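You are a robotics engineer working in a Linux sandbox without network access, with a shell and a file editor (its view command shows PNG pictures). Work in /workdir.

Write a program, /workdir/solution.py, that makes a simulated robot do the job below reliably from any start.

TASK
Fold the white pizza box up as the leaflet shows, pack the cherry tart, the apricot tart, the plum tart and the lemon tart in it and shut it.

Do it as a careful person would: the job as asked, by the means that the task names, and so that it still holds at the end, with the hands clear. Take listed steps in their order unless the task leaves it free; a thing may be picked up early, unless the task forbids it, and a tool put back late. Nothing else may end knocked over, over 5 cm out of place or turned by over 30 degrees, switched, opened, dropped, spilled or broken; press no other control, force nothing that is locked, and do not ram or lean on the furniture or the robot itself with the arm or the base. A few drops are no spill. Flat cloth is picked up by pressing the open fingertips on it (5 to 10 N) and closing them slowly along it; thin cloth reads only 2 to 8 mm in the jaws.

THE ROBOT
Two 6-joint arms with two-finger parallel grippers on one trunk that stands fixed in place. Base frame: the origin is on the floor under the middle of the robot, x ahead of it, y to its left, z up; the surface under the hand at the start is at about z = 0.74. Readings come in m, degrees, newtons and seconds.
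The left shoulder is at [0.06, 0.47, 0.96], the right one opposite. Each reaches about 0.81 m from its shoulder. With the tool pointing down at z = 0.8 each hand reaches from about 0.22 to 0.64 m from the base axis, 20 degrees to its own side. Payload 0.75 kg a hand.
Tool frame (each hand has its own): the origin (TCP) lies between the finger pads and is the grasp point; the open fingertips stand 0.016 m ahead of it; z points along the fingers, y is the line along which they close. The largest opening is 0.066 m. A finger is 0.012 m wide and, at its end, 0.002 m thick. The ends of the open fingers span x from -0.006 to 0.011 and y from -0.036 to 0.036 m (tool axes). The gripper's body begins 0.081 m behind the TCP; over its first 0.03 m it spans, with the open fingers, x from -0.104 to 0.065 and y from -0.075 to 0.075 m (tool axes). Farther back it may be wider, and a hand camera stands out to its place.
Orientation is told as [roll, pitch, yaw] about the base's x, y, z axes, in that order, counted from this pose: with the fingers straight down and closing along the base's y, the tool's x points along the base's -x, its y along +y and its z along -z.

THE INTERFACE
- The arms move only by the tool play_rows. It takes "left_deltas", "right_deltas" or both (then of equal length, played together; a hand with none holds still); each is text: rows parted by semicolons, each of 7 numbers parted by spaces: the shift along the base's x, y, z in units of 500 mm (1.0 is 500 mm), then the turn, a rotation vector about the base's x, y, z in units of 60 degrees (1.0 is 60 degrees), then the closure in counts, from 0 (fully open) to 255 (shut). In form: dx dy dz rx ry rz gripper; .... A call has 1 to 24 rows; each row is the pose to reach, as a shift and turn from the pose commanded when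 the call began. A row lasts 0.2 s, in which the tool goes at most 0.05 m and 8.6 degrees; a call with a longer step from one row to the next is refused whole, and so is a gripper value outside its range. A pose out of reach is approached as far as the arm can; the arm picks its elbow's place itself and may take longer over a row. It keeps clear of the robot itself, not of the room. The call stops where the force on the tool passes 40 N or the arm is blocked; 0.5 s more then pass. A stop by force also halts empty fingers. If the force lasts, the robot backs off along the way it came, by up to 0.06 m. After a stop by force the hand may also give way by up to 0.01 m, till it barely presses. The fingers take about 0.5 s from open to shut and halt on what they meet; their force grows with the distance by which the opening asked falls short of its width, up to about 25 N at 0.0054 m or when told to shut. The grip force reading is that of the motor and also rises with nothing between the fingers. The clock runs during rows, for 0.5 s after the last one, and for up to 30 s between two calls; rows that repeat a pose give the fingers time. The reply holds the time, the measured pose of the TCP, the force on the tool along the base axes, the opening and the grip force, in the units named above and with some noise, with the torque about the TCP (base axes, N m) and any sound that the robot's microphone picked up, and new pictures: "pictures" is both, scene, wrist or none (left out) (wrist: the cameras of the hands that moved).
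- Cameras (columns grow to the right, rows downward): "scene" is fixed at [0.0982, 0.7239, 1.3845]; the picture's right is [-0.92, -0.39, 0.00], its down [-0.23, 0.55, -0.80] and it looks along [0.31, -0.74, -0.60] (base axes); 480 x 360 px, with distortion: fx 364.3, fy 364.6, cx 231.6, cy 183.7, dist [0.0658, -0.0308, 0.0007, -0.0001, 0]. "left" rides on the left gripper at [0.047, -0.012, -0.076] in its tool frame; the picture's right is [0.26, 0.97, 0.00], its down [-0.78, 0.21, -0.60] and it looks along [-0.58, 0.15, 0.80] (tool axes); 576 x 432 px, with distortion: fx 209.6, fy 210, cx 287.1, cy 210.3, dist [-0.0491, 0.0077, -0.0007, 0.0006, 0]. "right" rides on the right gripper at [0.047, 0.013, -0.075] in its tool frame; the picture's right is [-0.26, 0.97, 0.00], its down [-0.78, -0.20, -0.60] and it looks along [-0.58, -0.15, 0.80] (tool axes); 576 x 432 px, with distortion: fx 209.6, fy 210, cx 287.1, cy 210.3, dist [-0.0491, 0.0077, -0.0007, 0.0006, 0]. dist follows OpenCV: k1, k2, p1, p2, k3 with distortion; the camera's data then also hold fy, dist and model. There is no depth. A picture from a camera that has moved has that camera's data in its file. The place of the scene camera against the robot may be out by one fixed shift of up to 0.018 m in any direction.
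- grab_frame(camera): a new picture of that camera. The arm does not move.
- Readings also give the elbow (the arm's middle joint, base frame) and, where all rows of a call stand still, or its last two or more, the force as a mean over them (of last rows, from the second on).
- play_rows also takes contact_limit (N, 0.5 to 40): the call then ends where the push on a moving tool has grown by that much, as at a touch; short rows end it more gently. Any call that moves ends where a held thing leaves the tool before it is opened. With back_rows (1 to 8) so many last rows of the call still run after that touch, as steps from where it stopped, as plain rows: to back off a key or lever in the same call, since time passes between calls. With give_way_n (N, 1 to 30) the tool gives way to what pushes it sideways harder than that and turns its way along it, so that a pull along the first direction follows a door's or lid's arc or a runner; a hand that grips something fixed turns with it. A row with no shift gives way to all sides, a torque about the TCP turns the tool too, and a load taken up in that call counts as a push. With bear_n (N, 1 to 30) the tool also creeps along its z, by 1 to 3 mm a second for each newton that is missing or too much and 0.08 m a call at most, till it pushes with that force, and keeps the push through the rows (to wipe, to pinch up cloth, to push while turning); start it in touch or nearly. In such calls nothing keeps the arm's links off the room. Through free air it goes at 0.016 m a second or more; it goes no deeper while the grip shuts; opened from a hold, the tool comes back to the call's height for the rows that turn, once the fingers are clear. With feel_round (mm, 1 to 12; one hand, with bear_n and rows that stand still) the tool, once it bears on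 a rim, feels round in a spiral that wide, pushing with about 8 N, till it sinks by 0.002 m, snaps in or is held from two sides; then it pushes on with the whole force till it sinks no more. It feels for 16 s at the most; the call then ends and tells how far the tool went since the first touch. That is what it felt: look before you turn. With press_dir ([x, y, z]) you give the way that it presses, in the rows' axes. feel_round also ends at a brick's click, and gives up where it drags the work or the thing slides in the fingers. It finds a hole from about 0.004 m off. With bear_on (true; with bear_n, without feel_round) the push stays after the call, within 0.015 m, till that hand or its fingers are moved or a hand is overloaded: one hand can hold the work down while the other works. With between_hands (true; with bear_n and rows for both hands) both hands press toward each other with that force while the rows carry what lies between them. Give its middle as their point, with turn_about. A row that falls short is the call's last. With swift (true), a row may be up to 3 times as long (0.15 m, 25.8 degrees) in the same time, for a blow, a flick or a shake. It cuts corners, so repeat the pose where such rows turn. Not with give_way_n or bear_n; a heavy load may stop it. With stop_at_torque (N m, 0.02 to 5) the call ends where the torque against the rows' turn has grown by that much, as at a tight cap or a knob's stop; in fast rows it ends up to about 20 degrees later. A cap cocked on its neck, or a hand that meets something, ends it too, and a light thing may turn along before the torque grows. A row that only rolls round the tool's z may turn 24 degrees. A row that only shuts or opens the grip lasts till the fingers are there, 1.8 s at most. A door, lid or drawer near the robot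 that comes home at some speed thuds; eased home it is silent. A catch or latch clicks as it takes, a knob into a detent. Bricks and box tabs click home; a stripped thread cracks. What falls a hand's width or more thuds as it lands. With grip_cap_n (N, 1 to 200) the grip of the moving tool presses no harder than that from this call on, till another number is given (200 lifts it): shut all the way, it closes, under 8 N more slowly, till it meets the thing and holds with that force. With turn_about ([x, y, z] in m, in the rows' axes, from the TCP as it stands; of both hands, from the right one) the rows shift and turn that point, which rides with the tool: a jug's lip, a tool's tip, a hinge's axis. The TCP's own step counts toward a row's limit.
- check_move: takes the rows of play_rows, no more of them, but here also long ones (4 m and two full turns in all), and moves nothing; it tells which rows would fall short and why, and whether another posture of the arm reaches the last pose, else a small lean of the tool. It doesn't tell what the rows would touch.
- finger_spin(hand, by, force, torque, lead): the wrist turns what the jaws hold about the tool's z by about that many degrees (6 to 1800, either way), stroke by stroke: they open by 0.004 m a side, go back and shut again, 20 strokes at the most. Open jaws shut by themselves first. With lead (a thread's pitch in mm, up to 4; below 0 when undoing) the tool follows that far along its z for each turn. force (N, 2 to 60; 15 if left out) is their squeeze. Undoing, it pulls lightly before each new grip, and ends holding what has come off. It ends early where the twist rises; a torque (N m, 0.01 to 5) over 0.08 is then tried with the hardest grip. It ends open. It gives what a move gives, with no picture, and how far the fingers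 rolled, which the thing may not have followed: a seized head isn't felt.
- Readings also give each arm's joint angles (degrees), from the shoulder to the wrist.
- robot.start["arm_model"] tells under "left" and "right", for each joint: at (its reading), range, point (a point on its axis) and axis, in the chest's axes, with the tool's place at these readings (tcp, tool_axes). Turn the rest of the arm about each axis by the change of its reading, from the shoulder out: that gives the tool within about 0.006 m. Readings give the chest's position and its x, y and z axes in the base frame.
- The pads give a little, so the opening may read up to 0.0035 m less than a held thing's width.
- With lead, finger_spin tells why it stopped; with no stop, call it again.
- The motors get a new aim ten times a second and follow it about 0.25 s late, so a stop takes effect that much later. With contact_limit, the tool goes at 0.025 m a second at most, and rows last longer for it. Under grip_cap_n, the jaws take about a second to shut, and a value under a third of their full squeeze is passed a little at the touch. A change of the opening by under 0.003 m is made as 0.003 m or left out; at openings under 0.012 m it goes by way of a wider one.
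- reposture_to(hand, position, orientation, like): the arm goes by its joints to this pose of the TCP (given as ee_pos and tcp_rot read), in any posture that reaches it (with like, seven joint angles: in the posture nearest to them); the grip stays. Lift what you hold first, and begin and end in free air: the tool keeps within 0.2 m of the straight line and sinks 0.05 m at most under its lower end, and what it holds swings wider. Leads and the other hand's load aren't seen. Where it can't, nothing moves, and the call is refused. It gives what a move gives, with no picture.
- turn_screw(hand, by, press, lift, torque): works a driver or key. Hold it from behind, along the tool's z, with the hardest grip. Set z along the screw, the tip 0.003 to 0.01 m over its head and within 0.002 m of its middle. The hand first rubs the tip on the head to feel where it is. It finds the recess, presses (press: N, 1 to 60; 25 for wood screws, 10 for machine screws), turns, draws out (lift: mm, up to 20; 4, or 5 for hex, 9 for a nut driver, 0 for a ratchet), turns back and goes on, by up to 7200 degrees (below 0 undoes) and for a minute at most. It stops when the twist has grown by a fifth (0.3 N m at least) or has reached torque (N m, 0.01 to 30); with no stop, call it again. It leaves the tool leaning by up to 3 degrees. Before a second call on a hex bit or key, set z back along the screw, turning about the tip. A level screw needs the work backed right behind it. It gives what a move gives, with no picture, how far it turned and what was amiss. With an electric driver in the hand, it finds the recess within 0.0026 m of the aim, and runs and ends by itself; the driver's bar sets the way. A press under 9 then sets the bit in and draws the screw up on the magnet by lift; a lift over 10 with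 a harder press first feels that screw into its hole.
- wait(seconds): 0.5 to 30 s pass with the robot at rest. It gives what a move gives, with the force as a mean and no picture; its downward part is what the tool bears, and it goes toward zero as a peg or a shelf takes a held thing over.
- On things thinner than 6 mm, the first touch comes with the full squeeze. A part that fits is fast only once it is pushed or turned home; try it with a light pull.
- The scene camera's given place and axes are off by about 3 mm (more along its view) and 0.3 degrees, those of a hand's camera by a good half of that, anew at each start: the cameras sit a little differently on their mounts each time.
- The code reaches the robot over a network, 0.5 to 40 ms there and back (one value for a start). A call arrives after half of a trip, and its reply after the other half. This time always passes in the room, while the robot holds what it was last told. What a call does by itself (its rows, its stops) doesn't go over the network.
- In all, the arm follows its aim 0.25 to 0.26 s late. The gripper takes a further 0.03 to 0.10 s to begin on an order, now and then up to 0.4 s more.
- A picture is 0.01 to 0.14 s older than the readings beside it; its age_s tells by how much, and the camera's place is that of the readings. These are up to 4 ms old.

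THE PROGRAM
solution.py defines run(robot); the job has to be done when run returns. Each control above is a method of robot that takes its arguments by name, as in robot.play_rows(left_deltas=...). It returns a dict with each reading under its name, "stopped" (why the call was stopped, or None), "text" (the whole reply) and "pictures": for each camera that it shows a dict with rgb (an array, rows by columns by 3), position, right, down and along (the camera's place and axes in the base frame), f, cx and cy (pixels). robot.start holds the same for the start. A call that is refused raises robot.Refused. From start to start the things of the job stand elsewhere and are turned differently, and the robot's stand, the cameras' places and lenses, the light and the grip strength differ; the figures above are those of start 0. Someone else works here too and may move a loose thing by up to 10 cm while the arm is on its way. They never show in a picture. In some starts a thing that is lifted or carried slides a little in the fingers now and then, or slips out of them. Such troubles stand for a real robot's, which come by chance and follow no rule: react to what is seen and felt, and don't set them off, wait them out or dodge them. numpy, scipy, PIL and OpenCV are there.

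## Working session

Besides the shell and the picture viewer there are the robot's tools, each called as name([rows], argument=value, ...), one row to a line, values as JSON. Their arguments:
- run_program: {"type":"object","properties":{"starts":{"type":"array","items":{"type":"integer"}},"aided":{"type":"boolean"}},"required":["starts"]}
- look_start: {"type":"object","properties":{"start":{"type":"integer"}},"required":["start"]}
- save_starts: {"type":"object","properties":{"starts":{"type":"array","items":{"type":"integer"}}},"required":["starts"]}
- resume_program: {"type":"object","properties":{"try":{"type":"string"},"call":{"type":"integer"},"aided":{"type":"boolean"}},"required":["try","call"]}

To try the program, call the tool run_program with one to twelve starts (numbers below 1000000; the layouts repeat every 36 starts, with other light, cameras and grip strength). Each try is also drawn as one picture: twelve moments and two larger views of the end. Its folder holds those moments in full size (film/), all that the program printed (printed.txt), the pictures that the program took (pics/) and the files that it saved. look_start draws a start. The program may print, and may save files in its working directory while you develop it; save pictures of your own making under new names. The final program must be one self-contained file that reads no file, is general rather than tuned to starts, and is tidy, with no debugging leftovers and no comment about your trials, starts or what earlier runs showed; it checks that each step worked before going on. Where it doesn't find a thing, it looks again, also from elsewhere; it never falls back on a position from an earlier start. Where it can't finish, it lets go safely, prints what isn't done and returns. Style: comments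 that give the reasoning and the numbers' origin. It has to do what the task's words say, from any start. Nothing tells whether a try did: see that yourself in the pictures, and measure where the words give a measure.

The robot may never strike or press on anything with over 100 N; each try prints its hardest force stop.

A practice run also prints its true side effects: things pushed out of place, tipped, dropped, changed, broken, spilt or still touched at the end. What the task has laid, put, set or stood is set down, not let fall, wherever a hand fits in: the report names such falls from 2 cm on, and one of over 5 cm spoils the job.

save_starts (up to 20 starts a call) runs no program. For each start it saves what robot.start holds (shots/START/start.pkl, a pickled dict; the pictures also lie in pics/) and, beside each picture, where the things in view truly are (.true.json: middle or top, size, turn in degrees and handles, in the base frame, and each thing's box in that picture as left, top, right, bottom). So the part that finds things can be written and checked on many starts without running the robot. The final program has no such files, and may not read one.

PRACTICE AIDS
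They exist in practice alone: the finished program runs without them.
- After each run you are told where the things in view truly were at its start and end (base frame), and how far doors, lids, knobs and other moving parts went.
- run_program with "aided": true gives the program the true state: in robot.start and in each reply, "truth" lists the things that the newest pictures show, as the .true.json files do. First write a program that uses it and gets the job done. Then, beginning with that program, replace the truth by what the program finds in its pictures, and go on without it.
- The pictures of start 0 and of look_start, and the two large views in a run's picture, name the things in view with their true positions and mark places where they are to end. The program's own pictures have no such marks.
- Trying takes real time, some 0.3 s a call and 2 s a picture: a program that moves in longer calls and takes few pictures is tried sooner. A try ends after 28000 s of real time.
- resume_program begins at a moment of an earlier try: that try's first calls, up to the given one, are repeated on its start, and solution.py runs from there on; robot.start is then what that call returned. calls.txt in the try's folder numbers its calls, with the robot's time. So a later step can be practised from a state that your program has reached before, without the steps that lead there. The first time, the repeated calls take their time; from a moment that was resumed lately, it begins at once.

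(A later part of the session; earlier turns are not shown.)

```bash
cd /workdir; wc src/*.py | tail -60
```

```text
   146    903   6484 src/a_arm.py
   123    781   5407 src/b_box.py
   291   2138  16113 src/c_see.py
   122    715   5768 src/d_move.py
    38    218   1627 src/d_work.py
    24     86   1715 src/e1.py
    12    142   1022 src/e10.py
    20    271   1764 src/e11.py
    16    100    841 src/e12.py
    23    238   1670 src/e13.py
    16    155   1118 src/e14.py
    18    227   1557 src/e15.py
    31    344   2636 src/e16.py
    20    212   1446 src/e17.py
    11     70    577 src/e18.py
    12     83    691 src/e19.py
    22    182   1523 src/e2.py
    14    151   1037 src/e20.py
    31    348   2118 src/e21.py
    29    315   1804 src/e22.py
    19    187   1209 src/e23.py
    14    132    898 src/e24.py
    12    116    778 src/e25.py
    17    164   1080 src/e26.py
    16    142   1085 src/e27.py
    13    117    750 src/e28.py
    19    143   1038 src/e29.py
    14    132   1068 src/e3.py
    16    156   1065 src/e30.py
    22    179   1282 src/e31.py
    22    158   1246 src/e32.py
    15    114    924 src/e33.py
    16    144   1047 src/e34.py
    31    307   2137 src/e35.py
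    43    431   2736 src/e36.py
    19    187   1105 src/e37.py
    16    119    920 src/e38.py
    17    174   1398 src/e4.py
    15    167   1356 src/e5.py
    15    136   1004 src/e6.py
    17    187   1506 src/e7.py
    21    259   1929 src/e8.py
    16    164   1351 src/e9.py
    59    415   3219 src/lib0.py
   157   1516   9755 src/x_common.py
    64    499   4088 src/z_dbg.py
  1724  14124 102892 total
```

```bash
cd /workdir; cat src/a_arm.py src/b_box.py src/d_move.py src/d_work.py
```

```text
import numpy as np
import cv2
from scipy.ndimage import gaussian_filter1d, map_coordinates
from scipy.spatial.transform import Rotation

MM = 0.001
DEG = np.pi / 180
UP = np.array([0.0, 0.0, 1.0])
HANDS = ("left", "right")
TABLE = 0.74                            # height of the work surface
DOWNWARD = np.diag([-1.0, 1.0, -1.0])   # tool axes at roll = pitch = yaw = 0
JOINTS = [0, 1, 3, 4, 5, 6]             # the third of the seven readings is a dummy


def unit(v):
    return np.asarray(v, float) / np.linalg.norm(v)


def skew(v):
    return np.array([[0, -v[2], v[1]], [v[2], 0, -v[0]], [-v[1], v[0], 0]])


def turn(v):
    """Rotation matrix of a rotation vector."""
    angle = np.sqrt(v[0] ** 2 + v[1] ** 2 + v[2] ** 2)
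    k = skew(v) / max(angle, 1e-12)
    return np.eye(3) + np.sin(angle) * k + (1 - np.cos(angle)) * k @ k


def turn_of(R):
    return Rotation.from_matrix(R).as_rotvec()


def tool_axes(reading):
    return Rotation.from_euler("xyz", reading, degrees=True).as_matrix() @ DOWNWARD


class Chain:
    """Kinematics of one arm; joint angles are in radians."""

    def __init__(self, model, chest):
        self.axis = [unit(model["axis"][j]) for j in JOINTS]
        self.point = [np.add(model["point"][j], chest) for j in JOINTS]
        self.zero = np.radians(model["at"])[JOINTS]
        self.limits = np.radians(model["range"])[JOINTS]
        self.tcp = np.add(model["tcp"], chest)
        self.tool = Rotation.from_matrix(np.transpose(model["tool_axes"])).as_matrix()

    def forward(self, q):
        """TCP, tool axes, and each joint's axis and place."""
        R, t, axes, points = np.eye(3), np.zeros(3), [], []
        for axis, point, angle in zip(self.axis, self.point, q - self.zero):
            axes.append(R @ axis)
            points.append(R @ point + t)
            R = R @ turn(axis * angle)
            t = points[-1] - R @ point
        return R @ self.tcp + t, R @ self.tool, np.array(axes), np.array(points)

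    def inverse(self, p, R, q):
        """Joint angles near q for a pose, and by how much they miss it (m)."""
        q = np.array(q, float)
        for _ in range(40):
            p1, R1, axes, points = self.forward(q)
            error = np.r_[p - p1, 0.2 * turn_of(R @ R1.T)]
            if np.abs(error).max() < 2e-6:
                break
            J = np.vstack([np.cross(axes, p1 - points).T, 0.2 * axes.T])
            step = np.linalg.solve(J.T @ J + 1e-6 * np.eye(6), J.T @ error)
            q = np.clip(q + step / max(1.0, np.abs(step).max() / 0.3), *self.limits.T)
        return q, np.linalg.norm(error)


TIP = np.array([4.5, 0.0, 16.0]) * MM   # middle of the fingertips in the tool frame
FULL_WIDTH = 0.066
SOFTNESS = np.array([0.3, 0.27, 0.16, 0.7, 0.5, 1.0]) * DEG     # of the joints, per N m; measured

# What is learnt about each arm from the pictures, with the spread expected beforehand:
# joint zero errors, shift and turn of its foot, shift and turn of its camera on the hand,
# and flex of the joints under the hand's weight (per metre of lever).
ZERO, FOOT_SHIFT, FOOT_TURN = slice(0, 6), slice(6, 9), slice(9, 12)
EYE_SHIFT, EYE_TURN, FLEX = slice(12, 15), slice(15, 18), slice(18, 24)
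ARM_SPREAD = np.r_[np.array([1, 1, 1, 2.5, 2, 3.5]) * DEG, [5 * MM] * 3, [0.5 * DEG] * 3,
                   [1.8 * MM] * 3, [0.2 * DEG] * 3, np.array([0.01, 2, 2, 8, 5, 0.01]) * DEG]


def levers(p, R, axes, points):
    """Lever of the hand's weight (0.12 m behind the TCP) about each joint."""
    return np.einsum("ij,ij->i", np.cross(p - 0.12 * R[:, 2] - points, -UP), axes)


class Arm:
    """One arm: its readings, and the map between them and the true pose of the hand."""

    def __init__(self, name, start, errors):
        self.name = name
        self.chain = Chain(start["arm_model"][name], start["chest position"])
        self.errors = errors            # view into the estimator's state
        self.read(start)
        self.goal = self.q.copy()       # joint angles last aimed at
        self.sent = self.chain.forward(self.q)[:2]      # pose last commanded
        self.way = np.zeros(6)          # direction in which each joint last turned
        self.trim = np.zeros((2, 6))    # learnt extra lead per direction and joint
        self.opening = self.width       # opening last asked for
        self.push = np.zeros(3)         # force last asked of the fingertips

    def read(self, reply):
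        self.reading = np.array(reply[self.name + "_ee_pos"]), tool_axes(reply[self.name + "_tcp_rot"])
        near = np.radians(reply[self.name + "_joint angles"])[JOINTS]
        self.q = self.chain.inverse(*self.reading, near)[0]
        self.width = reply[self.name + "_width"]

    def true_pose(self, q, slack=0.0):
        """Like Chain.forward, with the learnt errors applied."""
        e, foot = self.errors, self.chain.point[0]
        p, R, axes, points = self.chain.forward(q + e[ZERO] + slack + e[FLEX] * levers(*self.chain.forward(q)))
        T = turn(e[FOOT_TURN])
        shift = foot + e[FOOT_SHIFT]
        return T @ (p - foot) + shift, T @ R, axes @ T.T, (points - foot) @ T.T + shift

    def tip_pose(self, q=None):
        p, R = self.true_pose(self.q if q is None else q)[:2]
        return p + R @ TIP, R

    def joints_for(self, tip, R, near):
        """Readings at which the fingertips truly are at this pose, and the miss (m)."""
        e, foot = self.errors, self.chain.point[0]
        T = turn(e[FOOT_TURN]).T
        q, miss = self.chain.inverse(T @ (tip - R @ TIP - foot - e[FOOT_SHIFT]) + foot, T @ R, near + e[ZERO])
        return q - e[ZERO] - e[FLEX] * levers(*self.chain.forward(q - e[ZERO])), miss

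    def lead(self, q, way):
        """How far the command must lie beyond q for the joints to arrive at q.

        A soft joint sags under the hand's weight and trails by its friction, which at the
        shoulder grows with the load. The figures are measured, in degrees.
        """
        lever = levers(*self.chain.forward(q))
        sag = np.array([0, 3.05, 1.1, 6, 2, 0]) * lever
        friction = np.array([0.18, 0.5 + 1.4 * abs(lever[1]), 0.45, 0.2, 0.2, 0.2])
        trim = self.trim.mean(0) + way * (self.trim[1] - self.trim[0]) / 2
        return (way * friction - sag) * DEG + trim

    def give(self, q, push):
        """How far the joints give way when the fingertips push with this force."""
        p, R, axes, points = self.chain.forward(q)
        return SOFTNESS * (np.cross(axes, p + R @ TIP - points) @ push)


# ---------------------------------------------------------------------------------------------
# The box. Its frame lies in the middle of the floor, half way through the card, with y toward
# the lid. All figures are millimetres measured on the flat blank; "+" and "-" name the two
# halves along x.

CARD = 2.8 * MM
SIDES = (-1, 1)


def strip(half, y0, y1):
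    return [(-half, y0), (half, y0), (half, y1), (-half, y1)]


def make_panels():
    """name -> (parent, point on the hinge, hinge axis, convex outline)."""
    panels = {
        "floor": (None, (0, 0), (1, 0), strip(91.5, -96.6, 96.6)),
        "front": ("floor", (0, -96.6), (-1, 0), strip(91.5, -144.6, -96.6)),
        "top": ("front", (0, -144.6), (-1, 0), strip(88.5, -151.4, -144.6)),
        "inner": ("top", (0, -151.4), (-1, 0), [(-87, -199), (87, -199), (88.4, -151.4), (-88.4, -151.4)]),
        "back": ("floor", (0, 96.6), (1, 0), strip(91.5, 96.6, 144.6)),
        "lid": ("back", (0, 144.6), (1, 0), strip(86.9, 144.6, 327.4)),
        "flap": ("lid", (0, 327.4), (1, 0), [(-82, 327.4), (82, 327.4), (72, 367), (-72, 367)]),
    }
    for s in SIDES:
        def mirrored(points):
            return [(s * x, y) for x, y in points][::s]
        side = named("side", s)
        panels[side] = ("floor", (s * 91.5, 0), (0, -s), mirrored(
            [(91.5, -93.2), (139.5, -93.2), (139.5, 93.2), (91.5, 93.2)]))
        panels[named("front ear", s)] = (side, (0, -93.2), (-1, 0), mirrored(
            [(94, -154), (129.5, -154), (137.8, -132), (137.8, -93.2), (94, -93.2)]))
        panels[named("back ear", s)] = (side, (0, 93.2), (1, 0), mirrored(
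            [(94, 93.2), (138, 93.2), (138, 127), (128.6, 147.2), (94, 147.2)]))
        panels[named("wing", s)] = ("lid", (s * 86.9, 0), (0, -s), mirrored(
            [(86.9, 149), (99, 153), (112, 166.5), (127, 193.5), (127, 304.3), (86.9, 321)]))
    return {name: (parent, np.r_[point, 0] * MM, np.r_[axis, 0.0], np.array(outline) * MM)
            for name, (parent, point, axis, outline) in panels.items()}


def named(part, s):
    return part + ("+" if s > 0 else "-")


PANELS = make_panels()
NAMES = list(PANELS)


def lineage(name):
    return [] if name == "floor" else lineage(PANELS[name][0]) + [name]


def panel_frames(R, origin, angles):
    """name -> (R, t) that carries a point of the flat blank to its place; angles by NAMES."""
    frames = {"floor": (R, origin)}
    for name, angle in zip(NAMES[1:], angles[1:]):
        parent, point, axis, _ = PANELS[name]
        Rp, tp = frames[parent]
        Rc = Rp @ turn(axis * angle)
        frames[name] = Rc, tp + Rp @ point - Rc @ point
    return frames


def outline_edges(outline):
    """Start, direction, outward normal and length of each edge of an anticlockwise outline."""
    step = np.roll(outline, -1, 0) - outline
    length = np.linalg.norm(step, axis=1)
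    along = step / length[:, None]
    return outline, along, along[:, ::-1] * [1, -1], length


EDGES = {name: outline_edges(PANELS[name][3]) for name in NAMES}


def on_hinge(name, point):
    _, origin, axis, _ = PANELS[name]
    return name != "floor" and abs(np.cross(axis, np.r_[point, 0] - origin)[2]) < 0.1 * MM


def make_marks():
    """Points along the lines that show in a picture: (panel, point, outward normal, kind)."""
    marks = []
    for k, name in enumerate(NAMES[1:], 1):
        children = [c for c in NAMES if PANELS[c][0] == name]
        for start, along, out, length in zip(*EDGES[name]):
            middle = start + along * length / 2
            if length < 15 * MM or any(on_hinge(c, middle) for c in children):
                continue
            kind = HINGE if on_hinge(name, middle) else CUT
            for t in np.linspace(4 * MM, length - 4 * MM, max(2, int(length / (5.5 * MM)))):
                point = start + along * t
                if name == "inner" and out[1] < -0.9:       # two tabs stand out by 3 mm
                    if min(abs(abs(point[0]) - x * MM) for x in (33.5, 67.5)) < 3 * MM:
                        continue
                    point = point + out * 3 * MM * (33.5 * MM < abs(point[0]) < 67.5 * MM)
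                marks.append((k, *point, 0, *out, 0, kind))
    for x in np.arange(38, 66, 4.5):                        # the two slots in the floor
        marks += [(0, s * x * MM, -89.8 * MM, 0, 0, 1, 0, SLOT) for s in SIDES]
    marks = np.array(marks)
    return marks[:, 0].astype(int), marks[:, 1:4], marks[:, 4:7], marks[:, 7].astype(int)


CUT, HINGE, SLOT = range(3)
MARK_PANEL, MARK_POINT, MARK_OUT, MARK_KIND = make_marks()
MOVED_BY = np.array([[hinge in lineage(name) for hinge in NAMES] for name in NAMES])


def first_hit(frames, eye, points):
    """Panel that the ray from eye through each point meets first (-1: none), and how far off."""
    rays = points - eye
    rays = rays / np.linalg.norm(rays, axis=1)[:, None]
    which, reach = np.full(len(rays), -1), np.full(len(rays), np.inf)
    for k, name in enumerate(NAMES):
        R, t = frames[name]
        origin, local = R.T @ (eye - t), rays @ R
        far = -origin[2] / np.where(np.abs(local[:, 2]) < 1e-6, 1e-6, local[:, 2])
        start, _, out, _ = EDGES[name]
        outside = ((origin[:2] + far[:, None] * local[:, :2]) @ out.T - (start * out).sum(1)).max(1)
        hit = (far > 0) & (far < reach) & (outside < 0)
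        which[hit], reach[hit] = k, far[hit]
    return which, reach


# ---------------------------------------------------------------------------------------------
# Moving. Paths are laid out for the true fingertips, turned into joint angles, and sent with
# the lead that the soft joints need.

class Halted(Exception):
    """A call ended early: by force, by a blocked arm or by a row out of reach."""


def frame(z, y):
    """Tool axes with z as given and y as near to the given one as can be."""
    z = unit(z)
    y = unit(y - z * np.dot(y, z))
    return np.column_stack([np.cross(y, z), y, z])


def counts(opening):
    """Closure for an opening; measured to be linear within a millimetre."""
    return int(np.clip(round(255 * (1 - opening / FULL_WIDTH)), 0, 255))


def between(a, b, t):
    return a[0] + (b[0] - a[0]) * t, turn(turn_of(b[1] @ a[1].T) * t) @ a[1]


def steps_apart(a, b, stride, swing):
    return max(np.linalg.norm(b[0] - a[0]) / stride, np.linalg.norm(turn_of(b[1] @ a[1].T)) / swing)


class Rig:
    def __init__(self, robot):
        self.robot = robot
        self.world = World(robot.start)
        self.arms = self.world.arms

    def take(self, reply):
        for arm in self.arms.values():
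            arm.read(reply)
        return reply

    def jump(self, hand, q):
        """Go by the joints through free air; afterwards the commanded pose is known exactly."""
        arm = self.arms[hand]
        way = np.clip((q - arm.q) / (0.3 * DEG), -1, 1)
        p, R = arm.chain.forward(q + arm.lead(q, way))[:2]
        angles = Rotation.from_matrix(R @ DOWNWARD).as_euler("xyz", degrees=True)
        self.take(self.robot.reposture_to(hand=hand, position=p.tolist(), orientation=angles.tolist(),
                                          like=np.degrees(np.insert(q, 2, 0)).tolist()))
        arm.goal, arm.way, arm.sent = q, way, (p, R)

    def play(self, tracks, glide=1.0, **options):
        """tracks: hand -> one (joint angles, opening) a row; the shorter track waits at its end.

        Each joint is led by its friction (times glide) while it turns. The lead is taken back
        at the end, so that a hand at rest presses with just what its lag is worth.
        """
        length = max(map(len, tracks.values()))
        rows = {hand: [] for hand in tracks}
        for hand in tracks:
            self.arms[hand].way = np.zeros(6)
        goals = {hand: self.arms[hand].goal for hand in tracks}
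        for i in range(length + 2):
            targets = {}
            for hand, track in tracks.items():
                arm = self.arms[hand]
                before = arm.goal + arm.give(arm.goal, arm.push)
                arm.goal, arm.opening, arm.push = track[min(i, len(track) - 1)]
                q = arm.goal + arm.give(arm.goal, arm.push)
                moving = np.abs(arm.goal - goals[hand]) > 0.05 * DEG
                arm.way = np.clip(arm.way + np.where(moving, arm.goal - goals[hand], q - before) / (0.1 * DEG), -1, 1)
                goals[hand] = arm.goal
                last = rows[hand][-1][0] if rows[hand] else arm.sent
                targets[hand] = last, arm.chain.forward(q + arm.lead(q, arm.way * glide * (i <= len(track))))[:2]
            parts = int(max(steps_apart(a, b, 0.048, 8.3 * DEG) for a, b in targets.values())) + 1
            for hand, (a, b) in targets.items():
                rows[hand] += [(between(a, b, k / parts), counts(self.arms[hand].opening)) for k in range(1, parts + 1)]
        length = max(map(len, rows.values()))
        for first in range(0, length, 24):
            texts = {}
            for hand in rows:
                arm, chunk = self.arms[hand], rows[hand][first:first + 24]
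                texts[hand + "_deltas"] = "; ".join(
                    " ".join(f"{v:.6f}" for v in np.r_[(p - arm.sent[0]) / 0.5, turn_of(R @ arm.sent[1].T) / (60 * DEG)])
                    + f" {closure}" for (p, R), closure in chunk)
                arm.sent = chunk[-1][0]
            reply = self.take(self.robot.play_rows(**texts, **options))
            if reply["stopped"] or "out of reach" in reply["text"]:
                raise Halted(reply["stopped"] or "out of reach")
        return reply

    def track(self, hand, path, stride):
        """Rows along straight lines through the poses (tip, axes[, opening]) of a path."""
        arm = self.arms[hand]
        q, opening, push, rows = arm.goal, arm.opening, arm.push, []
        last = arm.tip_pose(q)
        for pose in path:
            opening = pose[2] if len(pose) > 2 else opening
            change = (pose[3] if len(pose) > 3 else 0) - push
            parts = int(max(steps_apart(last, pose, stride, min(6 * DEG, stride * 12)), np.linalg.norm(change) / 6)) + 1
            for k in range(1, parts + 1):
                q, miss = arm.joints_for(*between(last, pose, k / parts), q)
                if miss > 1 * MM:
                    raise Halted("a pose is out of reach")
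                rows.append((q, opening, push + change * k / parts))
            last, push = pose, push + change
        return rows

    def move(self, stride=0.03, left=None, right=None, **options):
        paths = {"left": left, "right": right}
        return self.play({hand: self.track(hand, path, stride) for hand, path in paths.items() if path}, **options)

    def learn(self, hand):
        """In free air: take what the joints fell short by into their lead."""
        arm = self.arms[hand]
        short = np.clip(arm.goal - arm.q, -0.6 * DEG, 0.6 * DEG)
        arm.trim += 0.7 * short * np.array([1 - arm.way, 1 + arm.way]) / 2
        arm.goal = arm.q.copy()

    def look(self, *cameras, play=0.3):
        views = [self.world.view(name, self.robot.grab_frame(camera=name)["pictures"][name]) for name in cameras]
        return self.world.update(views, play), views


# ---------------------------------------------------------------------------------------------
# Folding.

class Failed(Exception):
    """A step did not have the effect that it should."""


class Crease:
    """Poses of a hand that works across a crease, with one finger inside it and one outside."""

    def __init__(self, rig, hand, place, out, flip):
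        self.rig, self.hand, self.arm = rig, hand, rig.arms[hand]
        self.place, self.out, self.flip = place, out, flip     # box frame; flip: sign of tool y along out
        self.level = CARD / MM

    def pose(self, tilt, width, ask=None, press=0.0, inset=1.5, rise=0.0):
        """Inner fingertip inset (mm) from the crease; a positive tilt leans the hand over the box."""
        world = self.rig.world
        out = world.towards(*self.out)
        across = out * np.cos(tilt * DEG) + UP * np.sin(tilt * DEG)
        R = frame(out * np.sin(tilt * DEG) - UP * np.cos(tilt * DEG), across * self.flip)
        inner = world.at(*self.place, self.level + rise) - out * inset * MM
        return inner + across * width / 2 * MM, R, (width if ask is None else ask) * MM, -UP * press

    def inner_tip(self):
        """Inset and height (mm) of the inner fingertip as read."""
        tip, R = self.arm.tip_pose()
        x, y, z = self.rig.world.local(tip - R[:, 1] * self.flip * self.arm.width / 2)
        return -np.dot(np.subtract((x, y), self.place), self.out), z

    def move(self, *path, stride=0.006, **options):
        return self.rig.move(stride, **{self.hand: path}, **options)

    @property
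    def width(self):
        return self.arm.width / MM
```

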